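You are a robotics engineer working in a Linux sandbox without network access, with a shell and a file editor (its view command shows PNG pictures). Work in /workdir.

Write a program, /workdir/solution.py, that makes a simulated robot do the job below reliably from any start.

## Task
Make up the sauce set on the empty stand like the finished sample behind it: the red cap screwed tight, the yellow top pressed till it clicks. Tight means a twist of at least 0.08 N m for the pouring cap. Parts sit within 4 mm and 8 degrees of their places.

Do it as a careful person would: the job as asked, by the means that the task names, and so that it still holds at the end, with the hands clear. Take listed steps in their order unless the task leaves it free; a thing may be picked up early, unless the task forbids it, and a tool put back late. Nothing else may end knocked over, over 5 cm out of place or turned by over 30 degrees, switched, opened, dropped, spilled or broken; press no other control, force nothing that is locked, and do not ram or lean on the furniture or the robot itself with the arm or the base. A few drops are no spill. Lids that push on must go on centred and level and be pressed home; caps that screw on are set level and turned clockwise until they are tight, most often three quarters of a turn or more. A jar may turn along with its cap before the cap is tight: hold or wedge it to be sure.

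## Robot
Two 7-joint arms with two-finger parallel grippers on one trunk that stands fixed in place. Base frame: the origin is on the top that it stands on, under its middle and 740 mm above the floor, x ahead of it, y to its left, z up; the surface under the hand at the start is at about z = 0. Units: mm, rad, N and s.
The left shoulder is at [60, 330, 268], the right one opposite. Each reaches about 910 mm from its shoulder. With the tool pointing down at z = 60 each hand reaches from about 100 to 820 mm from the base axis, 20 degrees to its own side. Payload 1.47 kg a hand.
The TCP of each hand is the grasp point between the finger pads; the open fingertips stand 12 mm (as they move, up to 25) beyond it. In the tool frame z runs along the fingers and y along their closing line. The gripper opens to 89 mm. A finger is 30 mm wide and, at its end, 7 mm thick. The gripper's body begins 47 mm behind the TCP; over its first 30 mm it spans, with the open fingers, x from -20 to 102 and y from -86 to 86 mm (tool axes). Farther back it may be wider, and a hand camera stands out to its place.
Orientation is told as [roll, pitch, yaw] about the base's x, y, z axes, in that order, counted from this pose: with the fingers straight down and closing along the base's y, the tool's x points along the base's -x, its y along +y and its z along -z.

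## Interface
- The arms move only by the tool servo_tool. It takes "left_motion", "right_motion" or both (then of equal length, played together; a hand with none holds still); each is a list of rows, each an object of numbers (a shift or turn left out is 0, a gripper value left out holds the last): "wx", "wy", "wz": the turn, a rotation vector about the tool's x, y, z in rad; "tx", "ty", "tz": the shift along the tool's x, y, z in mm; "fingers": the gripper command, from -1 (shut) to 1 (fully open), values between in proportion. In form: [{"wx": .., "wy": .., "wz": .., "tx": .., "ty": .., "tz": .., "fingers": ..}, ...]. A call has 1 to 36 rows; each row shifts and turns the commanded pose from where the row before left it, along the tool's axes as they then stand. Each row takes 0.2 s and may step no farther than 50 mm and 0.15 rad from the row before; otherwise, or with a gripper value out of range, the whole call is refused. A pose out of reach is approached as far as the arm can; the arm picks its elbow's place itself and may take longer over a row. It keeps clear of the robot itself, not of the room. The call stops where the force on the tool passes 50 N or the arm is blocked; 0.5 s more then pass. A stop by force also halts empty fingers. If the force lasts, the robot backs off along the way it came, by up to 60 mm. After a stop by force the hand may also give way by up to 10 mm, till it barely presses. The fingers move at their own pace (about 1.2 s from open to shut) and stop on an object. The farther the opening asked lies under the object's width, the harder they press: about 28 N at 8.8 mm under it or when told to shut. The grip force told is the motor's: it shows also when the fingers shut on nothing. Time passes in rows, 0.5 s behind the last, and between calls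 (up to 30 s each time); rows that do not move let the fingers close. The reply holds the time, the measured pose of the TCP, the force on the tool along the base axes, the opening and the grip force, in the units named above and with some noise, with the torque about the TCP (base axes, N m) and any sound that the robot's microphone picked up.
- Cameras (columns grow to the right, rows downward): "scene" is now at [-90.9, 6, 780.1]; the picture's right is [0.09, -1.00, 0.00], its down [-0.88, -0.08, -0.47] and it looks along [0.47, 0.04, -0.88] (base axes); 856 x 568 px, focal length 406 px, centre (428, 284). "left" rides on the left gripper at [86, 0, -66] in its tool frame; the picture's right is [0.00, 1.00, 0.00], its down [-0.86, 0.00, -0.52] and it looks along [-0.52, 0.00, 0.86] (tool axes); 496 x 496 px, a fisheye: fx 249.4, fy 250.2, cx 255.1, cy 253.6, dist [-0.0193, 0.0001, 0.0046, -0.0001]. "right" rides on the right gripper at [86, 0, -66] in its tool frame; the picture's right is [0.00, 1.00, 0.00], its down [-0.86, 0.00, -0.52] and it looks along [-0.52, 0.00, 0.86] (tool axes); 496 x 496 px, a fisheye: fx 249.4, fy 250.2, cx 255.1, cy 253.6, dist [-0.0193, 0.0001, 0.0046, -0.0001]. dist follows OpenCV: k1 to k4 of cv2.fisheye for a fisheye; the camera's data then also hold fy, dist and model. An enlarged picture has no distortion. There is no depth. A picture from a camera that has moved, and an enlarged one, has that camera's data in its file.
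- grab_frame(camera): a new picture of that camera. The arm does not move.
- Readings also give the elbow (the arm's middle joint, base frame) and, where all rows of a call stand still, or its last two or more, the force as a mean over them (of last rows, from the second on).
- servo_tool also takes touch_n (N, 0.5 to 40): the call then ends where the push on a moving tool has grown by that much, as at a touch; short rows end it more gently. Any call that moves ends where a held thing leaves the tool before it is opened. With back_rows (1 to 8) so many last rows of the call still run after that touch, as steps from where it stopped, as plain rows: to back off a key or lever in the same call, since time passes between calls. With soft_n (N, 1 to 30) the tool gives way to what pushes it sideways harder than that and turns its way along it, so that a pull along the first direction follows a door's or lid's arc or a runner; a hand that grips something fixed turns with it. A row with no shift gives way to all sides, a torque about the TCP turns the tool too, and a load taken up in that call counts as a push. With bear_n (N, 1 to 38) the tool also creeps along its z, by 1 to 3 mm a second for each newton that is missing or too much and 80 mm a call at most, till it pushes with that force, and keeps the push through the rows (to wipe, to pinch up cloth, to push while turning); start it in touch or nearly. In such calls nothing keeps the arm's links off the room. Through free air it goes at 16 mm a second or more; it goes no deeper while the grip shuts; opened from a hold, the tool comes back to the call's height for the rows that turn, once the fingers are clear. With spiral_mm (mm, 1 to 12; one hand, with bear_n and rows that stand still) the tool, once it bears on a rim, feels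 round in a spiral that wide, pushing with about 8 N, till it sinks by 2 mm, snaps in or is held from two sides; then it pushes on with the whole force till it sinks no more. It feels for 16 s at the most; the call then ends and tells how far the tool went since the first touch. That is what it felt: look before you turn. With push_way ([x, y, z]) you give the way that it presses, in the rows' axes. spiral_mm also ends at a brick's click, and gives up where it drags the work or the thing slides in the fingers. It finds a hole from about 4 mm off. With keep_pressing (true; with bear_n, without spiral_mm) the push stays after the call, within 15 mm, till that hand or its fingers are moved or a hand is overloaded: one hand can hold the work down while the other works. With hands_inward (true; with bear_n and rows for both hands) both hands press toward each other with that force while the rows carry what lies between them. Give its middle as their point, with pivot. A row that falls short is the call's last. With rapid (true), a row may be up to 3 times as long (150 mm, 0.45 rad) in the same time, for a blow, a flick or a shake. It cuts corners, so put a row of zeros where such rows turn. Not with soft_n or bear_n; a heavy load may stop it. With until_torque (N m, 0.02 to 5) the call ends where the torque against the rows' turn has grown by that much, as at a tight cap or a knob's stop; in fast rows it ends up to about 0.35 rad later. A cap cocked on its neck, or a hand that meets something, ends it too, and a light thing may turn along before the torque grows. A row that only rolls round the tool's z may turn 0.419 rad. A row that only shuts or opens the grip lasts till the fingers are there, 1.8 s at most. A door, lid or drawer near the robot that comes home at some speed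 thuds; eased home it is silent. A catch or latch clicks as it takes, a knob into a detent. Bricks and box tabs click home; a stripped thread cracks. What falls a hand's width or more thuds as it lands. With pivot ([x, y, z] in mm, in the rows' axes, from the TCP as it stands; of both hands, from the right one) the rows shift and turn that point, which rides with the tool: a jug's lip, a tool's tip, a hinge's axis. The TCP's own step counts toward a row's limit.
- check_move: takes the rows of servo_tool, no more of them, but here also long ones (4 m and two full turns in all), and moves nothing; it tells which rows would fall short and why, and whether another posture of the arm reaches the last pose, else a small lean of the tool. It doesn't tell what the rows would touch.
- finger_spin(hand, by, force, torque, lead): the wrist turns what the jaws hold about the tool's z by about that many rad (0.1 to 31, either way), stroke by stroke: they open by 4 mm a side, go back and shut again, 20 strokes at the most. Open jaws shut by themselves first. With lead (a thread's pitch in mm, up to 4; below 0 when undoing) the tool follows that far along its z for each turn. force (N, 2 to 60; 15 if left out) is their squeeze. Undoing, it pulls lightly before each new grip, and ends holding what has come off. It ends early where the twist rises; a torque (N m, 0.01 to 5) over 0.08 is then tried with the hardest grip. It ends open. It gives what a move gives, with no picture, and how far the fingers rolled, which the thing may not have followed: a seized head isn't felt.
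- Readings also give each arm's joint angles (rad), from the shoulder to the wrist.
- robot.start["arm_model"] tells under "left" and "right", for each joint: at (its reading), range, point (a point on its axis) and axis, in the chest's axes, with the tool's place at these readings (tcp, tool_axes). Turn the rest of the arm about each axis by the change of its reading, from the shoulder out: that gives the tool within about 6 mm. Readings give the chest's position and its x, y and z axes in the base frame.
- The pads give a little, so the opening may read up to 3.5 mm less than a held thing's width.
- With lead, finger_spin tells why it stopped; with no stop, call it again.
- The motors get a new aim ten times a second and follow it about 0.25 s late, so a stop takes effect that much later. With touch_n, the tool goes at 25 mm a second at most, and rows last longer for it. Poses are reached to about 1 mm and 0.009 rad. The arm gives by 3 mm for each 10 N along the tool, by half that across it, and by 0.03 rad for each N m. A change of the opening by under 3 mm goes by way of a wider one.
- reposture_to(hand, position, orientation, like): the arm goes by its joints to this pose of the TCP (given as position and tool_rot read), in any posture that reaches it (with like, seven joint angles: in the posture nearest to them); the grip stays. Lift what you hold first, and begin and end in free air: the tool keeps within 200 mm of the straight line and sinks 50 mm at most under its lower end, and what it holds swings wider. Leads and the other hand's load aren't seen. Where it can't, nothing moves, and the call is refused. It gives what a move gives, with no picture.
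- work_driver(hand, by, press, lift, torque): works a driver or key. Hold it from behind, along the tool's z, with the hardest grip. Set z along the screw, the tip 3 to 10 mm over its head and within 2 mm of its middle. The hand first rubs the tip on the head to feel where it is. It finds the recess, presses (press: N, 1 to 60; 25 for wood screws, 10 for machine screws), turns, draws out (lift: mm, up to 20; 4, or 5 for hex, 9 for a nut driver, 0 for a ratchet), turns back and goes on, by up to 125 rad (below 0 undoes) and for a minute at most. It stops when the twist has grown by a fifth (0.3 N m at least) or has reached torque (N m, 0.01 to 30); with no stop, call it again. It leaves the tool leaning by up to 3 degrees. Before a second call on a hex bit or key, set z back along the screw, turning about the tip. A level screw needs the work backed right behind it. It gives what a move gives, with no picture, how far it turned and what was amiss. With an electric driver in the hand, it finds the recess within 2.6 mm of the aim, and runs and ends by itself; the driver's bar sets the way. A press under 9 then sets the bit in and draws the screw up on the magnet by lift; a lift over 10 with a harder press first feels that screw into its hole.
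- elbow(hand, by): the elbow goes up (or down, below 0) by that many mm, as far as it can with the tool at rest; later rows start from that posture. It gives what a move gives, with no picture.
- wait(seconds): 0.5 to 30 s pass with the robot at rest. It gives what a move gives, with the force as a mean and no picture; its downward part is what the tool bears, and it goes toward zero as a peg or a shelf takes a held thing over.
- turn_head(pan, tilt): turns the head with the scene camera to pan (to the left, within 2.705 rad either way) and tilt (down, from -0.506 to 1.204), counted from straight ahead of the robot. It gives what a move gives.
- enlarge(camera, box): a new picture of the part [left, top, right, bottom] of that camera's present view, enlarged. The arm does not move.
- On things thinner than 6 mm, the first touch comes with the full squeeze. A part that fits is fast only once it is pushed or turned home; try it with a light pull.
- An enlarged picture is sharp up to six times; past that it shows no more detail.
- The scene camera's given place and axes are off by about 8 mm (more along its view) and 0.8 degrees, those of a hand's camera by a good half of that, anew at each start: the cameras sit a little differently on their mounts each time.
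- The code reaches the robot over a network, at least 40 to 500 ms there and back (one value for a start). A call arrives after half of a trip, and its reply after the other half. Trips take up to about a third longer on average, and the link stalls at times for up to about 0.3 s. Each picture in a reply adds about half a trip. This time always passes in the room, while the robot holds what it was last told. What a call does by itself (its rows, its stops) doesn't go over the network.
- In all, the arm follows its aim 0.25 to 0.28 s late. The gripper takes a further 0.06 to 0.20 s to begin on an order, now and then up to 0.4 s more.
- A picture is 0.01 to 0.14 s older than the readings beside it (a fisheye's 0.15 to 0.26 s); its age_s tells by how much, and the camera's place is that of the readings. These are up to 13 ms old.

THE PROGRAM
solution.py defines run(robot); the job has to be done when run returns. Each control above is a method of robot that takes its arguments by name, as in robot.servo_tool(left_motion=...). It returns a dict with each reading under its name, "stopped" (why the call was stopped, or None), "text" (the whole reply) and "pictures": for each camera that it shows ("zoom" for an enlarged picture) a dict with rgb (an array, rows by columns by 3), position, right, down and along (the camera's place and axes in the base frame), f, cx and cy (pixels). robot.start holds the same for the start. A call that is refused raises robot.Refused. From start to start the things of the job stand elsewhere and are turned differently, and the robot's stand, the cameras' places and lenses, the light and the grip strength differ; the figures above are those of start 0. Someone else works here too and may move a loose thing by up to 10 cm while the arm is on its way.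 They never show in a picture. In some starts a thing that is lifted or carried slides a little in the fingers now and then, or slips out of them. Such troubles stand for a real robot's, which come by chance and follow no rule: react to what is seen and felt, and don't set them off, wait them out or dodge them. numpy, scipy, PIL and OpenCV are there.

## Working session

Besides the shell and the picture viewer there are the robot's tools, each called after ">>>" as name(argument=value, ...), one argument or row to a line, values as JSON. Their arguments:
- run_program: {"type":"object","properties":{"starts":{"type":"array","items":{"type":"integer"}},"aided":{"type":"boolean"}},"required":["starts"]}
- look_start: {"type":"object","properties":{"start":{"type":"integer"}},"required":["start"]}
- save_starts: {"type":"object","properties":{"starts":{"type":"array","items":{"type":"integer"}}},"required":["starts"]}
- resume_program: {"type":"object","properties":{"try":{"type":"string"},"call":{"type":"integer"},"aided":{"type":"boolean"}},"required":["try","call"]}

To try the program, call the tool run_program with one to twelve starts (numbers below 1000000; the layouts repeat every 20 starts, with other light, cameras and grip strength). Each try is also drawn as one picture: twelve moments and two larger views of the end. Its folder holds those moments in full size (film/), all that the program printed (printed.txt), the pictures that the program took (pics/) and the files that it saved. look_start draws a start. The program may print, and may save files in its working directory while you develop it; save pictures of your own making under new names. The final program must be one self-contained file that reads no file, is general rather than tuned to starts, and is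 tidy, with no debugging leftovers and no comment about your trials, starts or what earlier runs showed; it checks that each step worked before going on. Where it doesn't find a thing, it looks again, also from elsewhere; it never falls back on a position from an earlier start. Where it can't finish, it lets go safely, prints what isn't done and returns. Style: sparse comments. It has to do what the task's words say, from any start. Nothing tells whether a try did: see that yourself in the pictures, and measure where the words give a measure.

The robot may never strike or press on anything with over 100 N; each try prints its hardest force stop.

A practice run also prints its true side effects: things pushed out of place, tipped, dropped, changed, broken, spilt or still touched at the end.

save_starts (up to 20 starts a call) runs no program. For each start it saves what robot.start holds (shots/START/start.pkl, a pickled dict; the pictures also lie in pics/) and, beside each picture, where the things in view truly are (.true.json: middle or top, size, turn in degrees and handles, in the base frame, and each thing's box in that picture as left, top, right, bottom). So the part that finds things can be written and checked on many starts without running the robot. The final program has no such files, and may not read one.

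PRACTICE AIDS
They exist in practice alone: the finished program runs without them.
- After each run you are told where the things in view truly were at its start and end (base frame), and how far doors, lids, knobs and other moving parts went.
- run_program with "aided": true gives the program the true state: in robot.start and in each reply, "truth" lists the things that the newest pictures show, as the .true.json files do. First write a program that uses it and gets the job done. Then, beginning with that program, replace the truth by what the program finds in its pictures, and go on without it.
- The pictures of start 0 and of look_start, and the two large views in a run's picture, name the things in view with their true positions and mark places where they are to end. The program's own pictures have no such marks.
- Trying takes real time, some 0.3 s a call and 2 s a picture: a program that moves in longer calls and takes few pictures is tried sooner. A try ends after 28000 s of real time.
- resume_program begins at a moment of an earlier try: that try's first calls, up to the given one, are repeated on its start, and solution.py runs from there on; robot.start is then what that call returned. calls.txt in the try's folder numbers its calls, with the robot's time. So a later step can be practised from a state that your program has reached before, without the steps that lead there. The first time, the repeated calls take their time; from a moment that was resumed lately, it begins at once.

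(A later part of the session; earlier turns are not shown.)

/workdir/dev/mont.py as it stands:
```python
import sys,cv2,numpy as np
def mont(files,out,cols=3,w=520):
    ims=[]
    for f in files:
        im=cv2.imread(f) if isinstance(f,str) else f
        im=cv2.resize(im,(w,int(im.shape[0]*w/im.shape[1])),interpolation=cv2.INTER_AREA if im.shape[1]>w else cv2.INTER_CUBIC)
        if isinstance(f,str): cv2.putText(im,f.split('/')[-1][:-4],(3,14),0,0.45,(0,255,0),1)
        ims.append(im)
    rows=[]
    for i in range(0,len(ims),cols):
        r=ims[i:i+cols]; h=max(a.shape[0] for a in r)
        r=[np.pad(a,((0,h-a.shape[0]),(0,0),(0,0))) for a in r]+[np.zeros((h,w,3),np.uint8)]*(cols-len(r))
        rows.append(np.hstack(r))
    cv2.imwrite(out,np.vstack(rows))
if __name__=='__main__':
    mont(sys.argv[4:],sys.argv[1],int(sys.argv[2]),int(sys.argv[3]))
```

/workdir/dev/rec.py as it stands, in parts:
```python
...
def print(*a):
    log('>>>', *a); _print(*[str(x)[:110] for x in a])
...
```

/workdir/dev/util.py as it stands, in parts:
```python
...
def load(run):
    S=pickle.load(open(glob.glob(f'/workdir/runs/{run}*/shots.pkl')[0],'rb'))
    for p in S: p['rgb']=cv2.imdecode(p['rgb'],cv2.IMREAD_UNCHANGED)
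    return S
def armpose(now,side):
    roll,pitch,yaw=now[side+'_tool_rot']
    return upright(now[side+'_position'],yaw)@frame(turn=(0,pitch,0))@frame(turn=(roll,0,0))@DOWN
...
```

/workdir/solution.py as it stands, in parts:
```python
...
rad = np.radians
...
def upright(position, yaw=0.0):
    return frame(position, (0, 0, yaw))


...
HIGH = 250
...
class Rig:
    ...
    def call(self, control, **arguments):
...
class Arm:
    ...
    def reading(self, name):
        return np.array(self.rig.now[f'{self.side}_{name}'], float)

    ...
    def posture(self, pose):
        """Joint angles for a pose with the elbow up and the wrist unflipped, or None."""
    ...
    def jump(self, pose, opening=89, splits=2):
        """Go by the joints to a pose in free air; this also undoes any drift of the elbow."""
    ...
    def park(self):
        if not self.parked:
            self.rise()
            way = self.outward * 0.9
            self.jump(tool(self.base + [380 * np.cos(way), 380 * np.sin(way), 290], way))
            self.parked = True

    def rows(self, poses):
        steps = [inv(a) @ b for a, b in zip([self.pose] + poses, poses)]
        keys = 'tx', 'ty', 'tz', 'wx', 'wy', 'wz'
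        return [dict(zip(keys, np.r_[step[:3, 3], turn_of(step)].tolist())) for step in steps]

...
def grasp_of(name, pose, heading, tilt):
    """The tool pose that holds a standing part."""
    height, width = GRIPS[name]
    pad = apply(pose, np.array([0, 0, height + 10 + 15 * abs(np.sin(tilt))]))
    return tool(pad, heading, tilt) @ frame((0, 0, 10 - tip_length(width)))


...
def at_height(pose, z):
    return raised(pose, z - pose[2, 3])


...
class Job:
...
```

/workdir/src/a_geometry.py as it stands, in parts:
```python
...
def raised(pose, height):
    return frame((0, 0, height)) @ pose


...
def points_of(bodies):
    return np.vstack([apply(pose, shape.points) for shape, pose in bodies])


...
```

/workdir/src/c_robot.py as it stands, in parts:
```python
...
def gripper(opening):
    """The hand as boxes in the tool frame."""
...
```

```bash
cd /workdir && cat > dev/x8.py <<'E'

def log(*a): pass
def run(robot):
    np.set_printoptions(precision=2,suppress=True,linewidth=200)
    j=Job(robot); pose=upright((157,405,8),rad(-53))
    for a in j.arms: a.park()
    for a,hs in ((j.arms[0],((127,1),(-53,-1),(127,-1),(-53,1))),(j.arms[1],((127,1),(-53,-1)))):
        for h,sg in hs:
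            for tilt in (0.5,0.7,0.9,1.1):
                g=grasp_of('sign',pose,rad(h),sg*tilt)
                try:
                    a.jump(at_height(g,HIGH),24)
                except Trouble as e:
                    print(a.side,h,sg*tilt,'JUMP',str(e)[:60],a.posture(at_height(g,HIGH))); continue
                r=j.rig.call('check_move',**{a.side+'_motion':a.rows([g])})
                print(a.side,h,sg*tilt,a.posture(g),a.reading('joint angles'),[str(v)[:110] for k,v in r.items() if 'short' in k])
            a.park()
E
cat src/*.py dev/x8.py > solution.py
```

```text
(no output)
```

>>> run_program(
  starts=[8],
)

```text
start 8: the program ran to its end; ended at 124 s after 117 calls; force stops 0; side effects: none; picture: runs/021_start8/film.png
truly, at the start (base frame, mm): sauce stand middle [262.0, 43.0, 15.0], turned -86.0 degrees; sauce bottle middle [366.0, -95.0, 44.0], turned -98.0 degrees; spice tin middle [467.0, 249.0, 31.0], turned 18.0 degrees; mustard pot middle [153.0, 146.0, 23.0], turned -97.0 degrees; toothpick pot middle [409.0, 28.0, 33.0], turned 176.0 degrees; table number sign middle [157.0, 405.0, 66.0], turned -53.0 degrees; mustard pot lid middle [287.0, 304.0, 14.0], turned 101.0 degrees; pouring cap middle [205.0, 233.0, 17.0], turned 142.0 degrees; shaker top middle [191.0, -143.0, 7.0], turned -121.0 degrees; sample toothpick pot middle [514.0, -30.0, 43.0], turned -90.0 degrees; sample mustard pot lid middle [514.0, 30.0, 63.0], turned -90.0 degrees; sample mustard pot middle [514.0, 30.0, 33.0], turned -90.0 degrees; sample shaker top middle [514.0, 94.0, 69.0], turned 0.0 degrees; sample card middle [530.0, -180.0, 35.0], turned -90.0 degrees; sample table number sign middle [564.0, 70.0, 68.0], turned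 -90.0 degrees; sample pouring cap middle [514.0, 162.0, 101.0], turned -90.0 degrees
truly, at the end (base frame, mm): sauce stand middle [262.0, 43.0, 15.0], turned -86.0 degrees; sauce bottle middle [366.0, -95.0, 44.0], turned -98.0 degrees; spice tin middle [467.0, 249.0, 31.0], turned 18.0 degrees; mustard pot middle [153.0, 146.0, 23.0], turned -97.0 degrees; toothpick pot middle [409.0, 28.0, 33.0], turned 176.0 degrees; table number sign middle [157.0, 405.0, 66.0], turned -53.0 degrees; mustard pot lid middle [287.0, 304.0, 14.0], turned 101.0 degrees; pouring cap middle [205.0, 233.0, 17.0], turned 142.0 degrees; shaker top middle [191.0, -143.0, 7.0], turned -121.0 degrees; sign holder middle [157.0, 405.0, 12.0], turned -53.0 degrees; divider middle [40.0, -890.0, 36.0], turned -90.0 degrees
way there; nothing mov [ 0.34 -0.76  0.08  2.73 -0.4   1.95 -0.55]
left -53 -1.1 JUMP reposture_to was refused: it found no way there; nothing mov [ 0.41 -0.56  0.08  2.7  -0.42  2.   -0.44]
left 127 -0.5 [-1.38 -1.09 -0.07  3.13  0.3   1.46  0.73] [-1.37 -1.14 -0.08  2.78  0.3   1.83  0.85] ["row 1 (row 1: the arm would meet the robot's body; short by 57.0 mm and 0.0 rad; no clear posture reaches the "]
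left 127 -0.7 [-1.51 -0.77 -0.08  3.04  0.36  1.45  0.52] [-1.51 -0.95 -0.1   2.75  0.35  1.89  0.69] ["row 1 (row 1: the arm would meet the robot's body; short by 41.0 mm and 0.0 rad; no clear posture reaches the "]
left 127 -0.9 JUMP reposture_to was refused: it found no way there; nothing mov [-1.64 -0.75 -0.08  2.72  0.39  1.95  0.54]
left 127 -1.1 JUMP reposture_to was refused: it found no way there; nothing mov [-1.71 -0.55 -0.07  2.69  0.42  2.    0.43]
left -53 0.5 [-1.38 -1.09 -0.07  3.13  0.3   1.46 -2.41] [-1.31 -1.15 -0.12  2.78  0.28  1.82 -2.24] ["row 1 (row 1: the arm would meet the robot's body; short by 57.0 mm and 0.0 rad; no clear posture reaches the "]
left -53 0.7 [-1.51 -0.77 -0.08  3.04  0.36  1.45 -2.63] [-1.47 -0.95 -0.13  2.75  0.34  1.88 -2.43] ["row 1 (row 1: the arm would meet the robot's body; short by 45.0 mm and 0.0 rad; no clear posture reaches the "]
left -53 0.9 [-1.6  -0.46 -0.08  2.94  0.4   1.48 -2.79] [-1.55 -0.75 -0.15  2.72  0.38  1.93 -2.56] []
left -53 1.1 JUMP reposture_to was refused: it found no way there; nothing mov [-1.71 -0.54 -0.07  2.69  0.42  2.   -2.71]
right 127 0.5 JUMP reposture_to was refused: it found no way there; nothing mov [ 1.33  0.73  0.01  1.08  0.44  1.05 -1.05]
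right 127 0.7 JUMP reposture_to was refused: it found no way there; nothing mov [ 1.3   0.63  0.01  1.3   0.72  0.88 -1.29]
right 127 0.9 JUMP reposture_to was refused: it found no way there; nothing mov [ 1.26  0.59  0.03  1.43  1.04  0.81 -1.58]
right 127 1.1 JUMP reposture_to was refused: it found no way there; nothing mov [ 1.23  0.58  0.02  1.51  1.37  0.84 -1.87]
right -53 -0.5 JUMP reposture_to was refused: it found no way there; nothing mov [1.33 0.73 0.01 1.08 0.44 1.05 2.09]
right -53 -0.7 JUMP reposture_to was refused: it found no way there; nothing mov [1.3  0.63 0.01 1.3  0.72 0.88 1.85]
right -53 -0.9 JUMP reposture_to was refused: it found no way there; nothing mov [1.26 0.59 0.03 1.43 1.04 0.81 1.56]
right -53 -1.1 JUMP reposture_to was refused: it found no way there; nothing mov [1.23 0.58 0.02 1.51 1.37 0.84 1.28]
```

```bash
cd /workdir && cut -c1-260 runs/021_start8/printed.txt; grep -n "short\|refus" runs/021_start8/calls.txt | head -3
```

```text
left 127 0.5 JUMP reposture_to was refused: it found no way there; nothing mov [ 0.09 -1.14  0.06  2.78 -0.31  1.84  2.29]
left 127 0.7 JUMP reposture_to was refused: it found no way there; nothing mov [ 0.24 -0.95  0.07  2.76 -0.37  1.9   2.47]
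left 127 0.9 JUMP reposture_to was refused: it found no way there; nothing mov [ 0.34 -0.76  0.08  2.73 -0.4   1.95  2.6 ]
left 127 1.1 [ 0.36 -0.19  0.08  2.85 -0.43  1.53  2.91] [ 0.38 -0.56  0.11  2.71 -0.41  2.    2.69] []
left -53 -0.5 JUMP reposture_to was refused: it found no way there; nothing mov [ 0.09 -1.14  0.06  2.78 -0.31  1.84 -0.85]
left -53 -0.7 JUMP reposture_to was refused: it found no way there; nothing mov [ 0.24 -0.96  0.07  2.76 -0.37  1.9  -0.68]
left -53 -0.9 JUMP reposture_to was refused: it found no way there; nothing mov [ 0.34 -0.76  0.08  2.73 -0.4   1.95 -0.55]
left -53 -1.1 JUMP reposture_to was refused: it found no way there; nothing mov [ 0.41 -0.56  0.08  2.7  -0.42  2.   -0.44]
left 127 -0.5 [-1.38 -1.09 -0.07  3.13  0.3   1.46  0.73] [-1.37 -1.14 -0.08  2.78  0.3   1.83  0.85] ["row 1 (row 1: the arm would meet the robot's body; short by 57.0 mm and 0.0 rad; no clear posture reaches the "]
left 127 -0.7 [-1.51 -0.77 -0.08  3.04  0.36  1.45  0.52] [-1.51 -0.95 -0.1   2.75  0.35  1.89  0.69] ["row 1 (row 1: the arm would meet the robot's body; short by 41.0 mm and 0.0 rad; no clear posture reaches the "]
left 127 -0.9 JUMP reposture_to was refused: it found no way there; nothing mov [-1.64 -0.75 -0.08  2.72  0.39  1.95  0.54]
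left 127 -1.1 JUMP reposture_to was refused: it found no way there; nothing mov [-1.71 -0.55 -0.07  2.69  0.42  2.    0.43]
left -53 0.5 [-1.38 -1.09 -0.07  3.13  0.3   1.46 -2.41] [-1.31 -1.15 -0.12  2.78  0.28  1.82 -2.24] ["row 1 (row 1: the arm would meet the robot's body; short by 57.0 mm and 0.0 rad; no clear posture reaches the "]
left -53 0.7 [-1.51 -0.77 -0.08  3.04  0.36  1.45 -2.63] [-1.47 -0.95 -0.13  2.75  0.34  1.88 -2.43] ["row 1 (row 1: the arm would meet the robot's body; short by 45.0 mm and 0.0 rad; no clear posture reaches the "]
left -53 0.9 [-1.6  -0.46 -0.08  2.94  0.4   1.48 -2.79] [-1.55 -0.75 -0.15  2.72  0.38  1.93 -2.56] []
left -53 1.1 JUMP reposture_to was refused: it found no way there; nothing mov [-1.71 -0.54 -0.07  2.69  0.42  2.   -2.71]
right 127 0.5 JUMP reposture_to was refused: it found no way there; nothing mov [ 1.33  0.73  0.01  1.08  0.44  1.05 -1.05]
right 127 0.7 JUMP reposture_to was refused: it found no way there; nothing mov [ 1.3   0.63  0.01  1.3   0.72  0.88 -1.29]
right 127 0.9 JUMP reposture_to was refused: it found no way there; nothing mov [ 1.26  0.59  0.03  1.43  1.04  0.81 -1.58]
right 127 1.1 JUMP reposture_to was refused: it found no way there; nothing mov [ 1.23  0.58  0.02  1.51  1.37  0.84 -1.87]
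right -53 -0.5 JUMP reposture_to was refused: it found no way there; nothing mov [1.33 0.73 0.01 1.08 0.44 1.05 2.09]
right -53 -0.7 JUMP reposture_to was refused: it found no way there; nothing mov [1.3  0.63 0.01 1.3  0.72 0.88 1.85]
right -53 -0.9 JUMP reposture_to was refused: it found no way there; nothing mov [1.26 0.59 0.03 1.43 1.04 0.81 1.56]
right -53 -1.1 JUMP reposture_to was refused: it found no way there; nothing mov [1.23 0.58 0.02 1.51 1.37 0.84 1.28]
```

View /workdir/runs/021_start8/film.png

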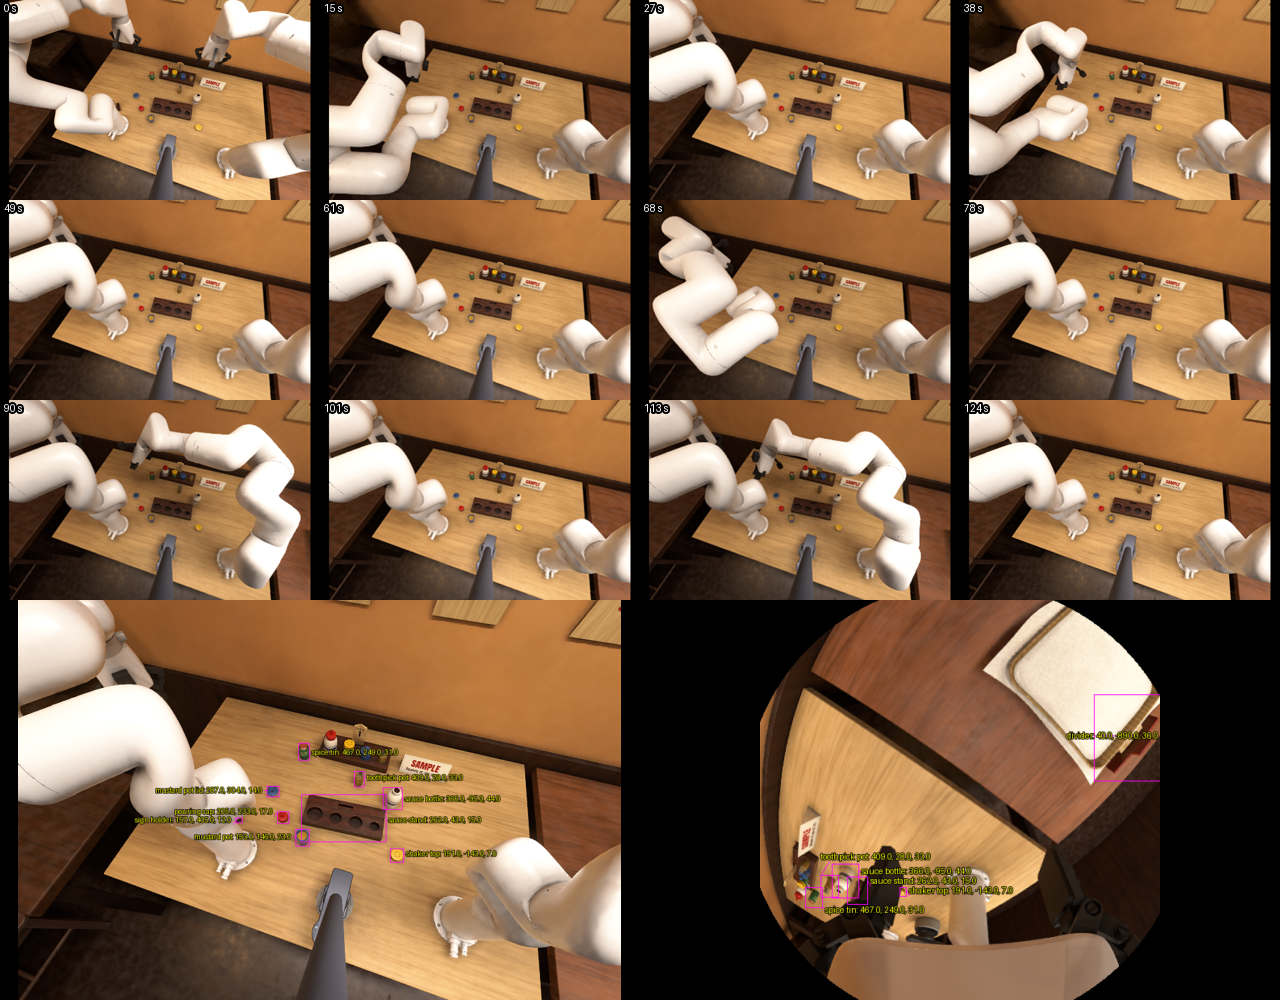

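```bash
cd /workdir && grep -B12 -A3 "^bottle: repo" runs/020_start0/printed.txt | cut -c1-200; echo; grep -B32 -A14 "^tin: the spice tin does not sit" runs/020_start7/printed.txt | grep -v HELD| cut -c1-200; echo; grep -B6 -A8 "^tin: the spice tin could not" runs/020_start12/printed.txt | cut -c1-200; echo;  grep -B8 -A8 "^bottle: the sauce" runs/020_start3/printed.txt runs/020_start8/printed.txt -h | cut -c1-200; grep -h -B8 -A8 "^cap: the red cap is not\|^pot: the mustard pot is not" runs/020_start11/printed.txt runs/020_start9/printed.txt | cut -c1-200
```

```text
 123.9 #57    HELD tin [324. 109.  91.] 35.2 27.8 [-0.2  0.1 -0.8]
 125.1 #58    HELD tin [323. 109.  91.] 35.2 27.8 [ 0.9  0.7 -0.1]
 130.3 #59    HELD tin [322. 108.  82.] 35.2 27.8 [-0.3  0.1 -0.9]
 130.3 #59 down tin True -0.73 [-0.3  0.  -0.5] [-0.29 -0.72]
 131.7 #60    HELD tin [322. 108.  59.] 35.2 27.5 [-0.3  0.  -0.5]
 134.1 #62 measure stand 0.89 [ 0.2  -0.87  0.  ] [0. 0. 0.]
 134.1 #62 measure tin 0.77 [-0.13 -1.11  0.03] [ 0.  0. -0.]
 134.1 #62 inspect tin [-0.13 -1.11  0.03] -0.16 0.0
 134.1 #62 STEP bottle 134.1
 134.1 #62 grasp bottle 7.04 ('left', -165.00000000000003, 0.0)
 139.7 #63 split jump left [322.5 107.1 249.1] [ 259.07 -216.31  250.  ]
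 143.0 #65 split jump left [324.4 -49.9 249.6] [ 259.07 -216.31  250.  ]
bottle: reposture_to was refused: it found no way there; nothing moved
 151.1 #68 STEP bottle 151.1
 151.1 #68 grasp bottle 7.04 ('left', -165.00000000000003, 0.0)
 151.1 #68 split jump left [296.3 627.4 289.7] [ 259.07 -216.31  250.  ]
 158.8 #70 split jump left [534.6 253.1 269.6] [ 259.07 -216.31  250.  ]
bottle: reposture_to was refused: it found no way there; nothing moved
 167.7 #73 STEP pot 167.7
 167.7 #73 grasp pot 2.86 ('right', -90.0, 0.0)
 176.8 #80 measure pot 0.86 [-0.3   0.18  0.  ] [0. 0. 0.]

  94.4 #49 gripped tin 35.9 24.7
  94.4 #50 measure tin 0.71 [ 0.34 -1.08  0.  ] [0. 0. 0.]
  94.4 #50 label True -72.0
 103.6 #54    TRUTH held tin err [ 0.89 -0.03  0.7 ] tilt 0 vs 0.31 yaw 7.0 vs 179.81
 103.6 #55    TRUTH held tin err [ 0.89 -0.03  0.7 ] tilt 0 vs 0.31 yaw 7.0 vs 179.81
 103.6 #55 hold tin 0.67 [ 1.02 -0.06  0.5 ] 0.73 [ 1.82 -0.33  0.53] [ 0.26 -0.35  0.  ]
 110.2 #57    TRUTH held tin err [-0.27  0.45 -0.81] tilt 0 vs 0.41 yaw 7.0 vs 179.93
 110.2 #57 hold tin 0.67 [ 0.4  -0.02 -0.58] 0.67 [ 0.54 -0.19 -0.39] [ 0.37 -0.18 -0.  ]
 110.2 #57 measure stand 0.91 [-0.25  0.58  0.  ] [0. 0. 0.]
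 115.0 #60 down tin True 19.02 [-2.  -0.1 -0.1] [1.06 0.03]
 116.9 #62    TRUTH held tin err [-0.3   0.26 -0.22] tilt 0 vs 0.33 yaw 7.0 vs 179.93
 116.9 #62 hold tin 0.67 [ 0.03 -0.    0.1 ] 0.66 [0.08 0.03 0.5 ] [ 0.73 -0.11 -0.  ]
 116.9 #62 measure stand 0.92 [-0.15  0.1   0.  ] [ 0.  0. -0.]
 128.6 #68 down tin True 0.01 [ 0.4 -0.3  0.4] [-1.02 -0.18]
 132.2 #71 measure stand 0.91 [-0.07 -0.54  0.  ] [ 0.  0. -0.]
 132.2 #71 measure tin 0.85 [-0.82 -0.48  0.34] [0. 0. 0.]
 132.2 #71 inspect tin [-0.82 -0.48  0.34] 5.93 0.0
tin: the spice tin does not sit right
 140.7 #74 STEP tin 140.7
 140.7 #74 grasp tin 4.68 ('left', 59.999999999999986, 0.0)
 150.0 #81 measure tin 0.88 [0.59 0.79 0.  ] [ 0.  0. -0.]
 150.0 #81 label True -173.11
 153.3 #83 measure tin 0.86 [ 0.03 -0.04  0.  ] [0. 0. 0.]
 153.3 #83 label True -173.11
 158.0 #86 measure tin 0.8 [-0.16 -0.18  0.  ] [0. 0. 0.]
 158.0 #86 label True -173.11
 160.0 #87 gripped tin 35.7 24.9
 160.0 #88 measure tin 0.68 [ 0.81 -1.41  0.  ] [0. 0. 0.]
 160.0 #88 label True -175.11

 754.7 #445 measure sign 0.38 [ 0.24 -0.25  0.  ] [-0.01 -0.02  0.  ]
sign: the table sign is not where it was
 762.4 #448 STEP tin 762.4
 762.4 #448 grasp tin 6.94 ('right', -60.000000000000036, 1.4901161193847656e-08)
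 771.8 #455 measure tin 0.84 [-0.12  0.02  0.  ] [0. 0. 0.]
 771.8 #455 label True -89.0
tin: the spice tin could not be set down from that grip
 780.0 #458 STEP tin 780.0
 780.0 #458 grasp tin 5.99 ('right', -180.0, 0.2500000000000002)
 788.6 #465 measure tin 0.86 [-0.21 -0.01  0.  ] [ 0.  0. -0.]
 788.6 #465 label True -89.0
 792.1 #467 measure tin 0.85 [ 0.14 -0.43  0.  ] [ 0.  0. -0.]
 792.1 #467 label True -89.0
 798.1 #471 measure tin 0.76 [0.17 0.02 0.  ] [ 0.  0. -0.]
 798.1 #471 label True -89.0

 116.2 #63 measure tin 0.84 [-0.04 -0.88  0.42] [ 0.  0. -0.]
 116.2 #63 inspect tin [-0.04 -0.88  0.42] 0.22 0.0
 116.2 #63 STEP bottle 116.2
 116.2 #63 grasp bottle 6.8 ('right', 14.999999999999982, 0.5000000000000006)
 132.2 #71    TRUTH sauce bottle [168.0, -244.0, 44.0] -> [172.0, -180.0, 44.0] yaw 80.0 tilt 0
 132.2 #72    TRUTH sauce bottle [172.0, -180.0, 44.0] -> [172.0, -177.0, 44.0] yaw 80.0 tilt 0
 132.2 #73    TRUTH sauce bottle [172.0, -177.0, 44.0] -> [173.0, -162.0, 44.0] yaw 81.0 tilt 0
 132.2 #73 measure bottle 0.01 [-0.52  8.89  0.  ] [0. 0. 0.]
bottle: the sauce bottle is not where it was
 138.6 #76 STEP bottle 138.6
 138.6 #76 grasp bottle 5.32 ('right', 45.0, 0.2500000000000002)
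 146.9 #83 measure bottle 0.77 [ 0.17 -0.08  0.  ] [0. 0. 0.]
 148.7 #85 measure bottle 0.78 [0.11 0.1  0.  ] [0. 0. 0.]
 153.9 #88 measure bottle 0.72 [0.44 0.28 0.  ] [0. 0. 0.]
 156.6 #90 gripped bottle 47.5 27.8
 156.6 #91 measure bottle 0.72 [-0.74 -0.19  0.  ] [0. 0. 0.]
 158.8 #92    HELD bottle [ 175. -159.   51.] 47.5 27.8 [ 0.5 -0.7 -0.9]
--
 126.3 #59    HELD tin [244.  65.  84.] 35.1 28.4 [ 0.2 -0.3 -0.7]
 126.3 #59 down tin True 0.05 [ 0.4 -0.2  0.2] [ 1.01 -0.57]
 127.7 #60    HELD tin [244.  65.  60.] 35.1 28.1 [ 0.4 -0.2  0.2]
 130.2 #62 measure stand 0.82 [ 0.02 -0.05  0.  ] [ 0.  0. -0.]
 130.2 #62 measure tin 0.81 [1.06 0.54 0.91] [0. 0. 0.]
 130.2 #62 inspect tin [1.06 0.54 0.91] 0.9 0.0
 130.2 #62 STEP bottle 130.2
 130.2 #62 grasp bottle 4.75 ('left', -15.000000000000085, 0.0)
bottle: the sauce bottle or the stand is gone from its place
 146.4 #68 STEP bottle 146.4
 154.9 #73 grasp bottle 4.79 ('left', -15.000000000000085, 0.0)
 170.0 #81 measure bottle 0.74 [-0.06 -0.05  0.  ] [0. 0. 0.]
 173.1 #83 measure bottle 0.74 [-0.13 -0.47  0.  ] [0. 0. 0.]
 179.3 #86 measure bottle 0.78 [-0.36  0.19  0.  ] [0. 0. 0.]
 181.5 #87 gripped bottle 47.6 27.9
 181.5 #88 measure bottle 0.72 [ 0.03 -0.56  0.  ] [0. 0. 0.]
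 184.3 #89    HELD bottle [366. -95.  48.] 47.6 27.9 [ 0.  -1.2  0.8]
 412.3 #248 measure stand 0.83 [0.29 0.12 0.  ] [0. 0. 0.]
 412.3 #248 measure lid 0.83 [ 0.38  1.7  -0.24] [ 0.  0. -0.]
 412.3 #248 inspect lid [ 0.38  1.7  -0.24] 0.0 0.0
 412.3 #248 STEP cap 412.3
 412.3 #248 grasp cap 1.75 ('left', -180.0, 0.0)
 422.5 #256 measure cap 0.9 [0.06 0.2  0.  ] [0. 0. 0.]
 427.5 #257    TRUTH pouring cap [169.0, 71.0, 17.0] -> [105.0, 49.0, 17.0] yaw 17.0 tilt 0
 427.5 #258 measure cap 0.05 [-5.84  9.05  0.  ] [0. 0. 0.]
cap: the red cap is not where it was
 435.1 #261 STEP cap 435.1
 435.1 #261 grasp cap 1.76 ('left', -180.0, 0.0)
cap: the red cap or a thing beside it has moved
 446.5 #266 STEP top 446.5
 446.5 #266 grasp top 3.16 ('right', -180.0, 0.0)
 455.6 #273 measure top 0.92 [0.26 0.35 0.  ] [0. 0. 0.]
 462.4 #275 measure top 0.79 [-0.08 -0.18  0.  ] [0. 0. 0.]
 469.4 #281 measure top 0.8 [-0.31  0.03  0.  ] [0. 0. 0.]
--
 161.2 #94 measure stand 0.86 [-0.3   0.26  0.  ] [ 0.  0. -0.]
 161.2 #94 measure bottle 0.9 [ 1.11  0.15 -0.48] [ 0.  0. -0.]
 161.2 #94 inspect bottle [ 1.11  0.15 -0.48] 0.0 0.0
 161.2 #94 STEP pot 161.2
 161.2 #94 grasp pot 3.21 ('right', 165.00000000000003, 0.0)
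 176.6 #104 measure pot 0.8 [ 0.04 -0.05  0.  ] [0. 0. 0.]
 180.6 #105    TRUTH mustard pot [432.0, 59.0, 23.0] -> [403.0, -21.0, 23.0] yaw -4.0 tilt 0
 180.6 #106 measure pot 0.01 [-8.65 -7.69  0.  ] [0. 0. 0.]
pot: the mustard pot is not where it was
 187.6 #109 STEP pot 187.6
 187.6 #109 grasp pot 3.22 ('right', 165.00000000000003, 0.0)
pot: the mustard pot or a thing beside it has moved
 199.2 #114 STEP picks 199.2
 199.2 #114 grasp picks 4.74 ('right', -29.999999999999964, 0.5000000000000003)
 207.1 #121 measure picks 0.85 [ 0.42 -0.45  0.  ] [0. 0. 0.]
 209.5 #123 measure picks 0.87 [-0.16 -0.11  0.  ] [0. 0. 0.]
 213.8 #126 measure picks 0.73 [-0.09  0.02  0.  ] [0. 0. 0.]
```

```bash
cd /workdir && export OMP_NUM_THREADS=1 OPENBLAS_NUM_THREADS=1 && cat > dev/t21.py <<'E'
from util import *
for f in sorted(glob.glob('runs/0[12][09]_start*/shots.pkl')):
    S=pickle.load(open(f,'rb')); best=[]
    for p in S:
        for side,b in (('left',(60,330)),('right',(60,-330))):
            P=armpose(p['now'],side); q=p['now'][side+'_joint angles']
            pts=points_of([(gripper(round(p['now'][side+'_opening'])),P)]); pts=pts[(pts[:,2]>190)&(pts[:,2]<340)]
            best.append((norm(pts[:,:2]-b,axis=1).min() if len(pts) else 999,q[3],side,p['n']))
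    print(f[5:16],len(S),'minr',min(best),'maxj4',max(best,key=second))
pose=upright((157,405,8),rad(-53))
for h,sg in ((127,1),(-53,-1),(127,-1),(-53,1)):
    for t in (.5,.7,.9,1.1):
        g=grasp_of('sign',pose,rad(h),sg*t); out=[]
        for P in (g,raised(g,25),raised(g,56),at_height(g,HIGH)):
            pts=points_of([(gripper(24),P)]); pts=pts[(pts[:,2]>190)&(pts[:,2]<340)]; out.append(norm(pts[:,:2]-(60,330),axis=1).min())
        print(h,sg*t,np.array(out))
E
python3 dev/t21.py
```

```text
019_start0/ 104 minr (101.34964607343962, 2.681, 'right', 166) maxj4 (160.68975864040263, 3.101, 'left', 307)
019_start1/ 106 minr (151.12296581492618, 2.927, 'left', 392) maxj4 (178.33381481966074, 3.074, 'left', 223)
019_start2/ 106 minr (127.82947565927893, 2.915, 'right', 298) maxj4 (157.6470347292921, 3.103, 'right', 303)
019_start3/ 117 minr (113.33851439967664, 2.925, 'left', 486) maxj4 (159.9081745037487, 3.042, 'left', 445)
020_start0/ 113 minr (100.69700532953159, 2.683, 'right', 180) maxj4 (160.54360191084007, 3.101, 'left', 355)
020_start10 116 minr (111.07972756484949, 2.597, 'right', 98) maxj4 (156.10842929722742, 3.112, 'left', 213)
020_start11 123 minr (143.05891219369758, 2.932, 'left', 483) maxj4 (166.67178048463606, 3.067, 'left', 48)
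020_start13 107 minr (155.0562212453673, 2.845, 'right', 336) maxj4 (183.71818854919596, 3.037, 'left', 227)
020_start3/ 111 minr (109.44271727889371, 2.592, 'right', 69) maxj4 (158.60702780189652, 3.047, 'left', 394)
020_start5/ 109 minr (103.3960890802591, 2.615, 'right', 69) maxj4 (133.89330445834418, 3.133, 'left', 48)
020_start6/ 107 minr (103.27505473722184, 2.608, 'left', 37) maxj4 (145.72964682242582, 3.065, 'left', 222)
020_start8/ 103 minr (66.72686863442385, 2.754, 'left', 378) maxj4 (158.45791893177793, 3.098, 'right', 341)
020_start9/ 115 minr (127.43109721962854, 2.56, 'right', 117) maxj4 (170.300420515374, 3.067, 'left', 162)
127 0.5 [71.27 65.38 63.25 63.25]
127 0.7 [75.8  71.93 65.8  65.8 ]
127 0.9 [89.48 75.55 68.92 68.92]
127 1.1 [101.97  80.62  72.07  72.07]
-53 -0.5 [71.27 65.38 63.25 63.25]
-53 -0.7 [78.75 73.14 65.8  65.8 ]
-53 -0.9 [89.87 77.21 68.92 68.92]
-53 -1.1 [101.97  85.65  72.07  72.07]
127 -0.5 [71.98 66.46 64.01 64.01]
127 -0.7 [80.22 73.99 66.93 66.93]
127 -0.9 [91.82 78.49 70.34 70.34]
127 -1.1 [104.22  87.41  73.7   73.7 ]
-53 0.5 [71.85 66.46 64.01 64.01]
-53 0.7 [76.96 72.57 66.93 66.93]
-53 0.9 [91.38 76.69 70.34 70.34]
-53 1.1 [104.22  82.14  73.7   73.7 ]
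```

```bash
cd /workdir && for f in runs/020_start*/printed.txt runs/019_start*/printed.txt; do echo -n "$f "; grep "label True\|label False\|FINAL tin\|inspect tin" $f | awk '{if($3=="label") printf "%s ",$5; else if($3=="inspect") printf "I:%s ",$(NF-1); else printf "F:%s\n",$(NF-2)}'; done; grep -h "spice tin" layouts.txt | grep -v sample | awk '{print NR-1,$9}' | tr '\n' ';'; grep -h " down " runs/020*/printed.txt | awk '{k=$4; n[k]++; if($6<2.2) ok[k]++} END{for(k in n) print k,n[k],ok[k]}'
```

```text
runs/020_start0/printed.txt 80.0 80.0 81.0 80.0 I:-0.16 F:0.0
runs/020_start10/printed.txt 74.0 74.0 74.0 74.0 I:1.81 F:-1.0
runs/020_start11/printed.txt -6.0 -6.0 -6.0 -6.0 I:1.05 F:1.0
runs/020_start12/printed.txt 79.0 -89.0 -89.0 -89.0 -89.0 -89.0 I:3.0 F:1.0
runs/020_start13/printed.txt -55.0 -55.0 -56.0 -56.0 I:0.84 F:1.0
runs/020_start3/printed.txt 23.0 23.0 23.0 23.0 I:0.22 F:1.0
runs/020_start4/printed.txt -54.0 -54.0 -54.0 -54.0 I:0.33 F:-1.0
runs/020_start5/printed.txt 54.0 54.0 55.0 55.0 I:-1.04 F:-1.0
runs/020_start6/printed.txt 44.0 44.0 44.0 44.0 I:0.0 F:0.0
runs/020_start7/printed.txt -72.0 -72.0 -72.0 -72.0 I:5.93 -173.11 -173.11 -173.11 -175.11 I:-0.0 F:1.0
runs/020_start8/printed.txt 17.0 17.0 17.0 17.0 I:0.9 F:1.0
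runs/020_start9/printed.txt 15.0 15.0 15.0 15.0 I:0.14 F:0.0
runs/019_start0/printed.txt 80.0 80.0 80.0 I:-1.24 F:-2.0
runs/019_start1/printed.txt -21.0 -21.0 -21.0 I:0.17 F:-1.0
runs/019_start2/printed.txt -4.0 -3.0 -3.0 I:-3.2 F:-2.0
runs/019_start3/printed.txt 23.0 23.0 23.0 I:0.1 F:1.0
0 80.0;1 158.0;2 -5.0;3 23.0;4 126.0;5 -126.0;6 -136.0;7 108.0;8 18.0;9 -165.0;10 74.0;11 174.0;12 -102.0;13 -55.0;14 -148.0;15 145.0;16 154.0;17 -176.0;18 50.0;19 -160.0;cap 21 12
tin 16 13
lid 12 12
pot 24 12
top 21 12
picks 27 12
bottle 13 12
sign 58 9
```

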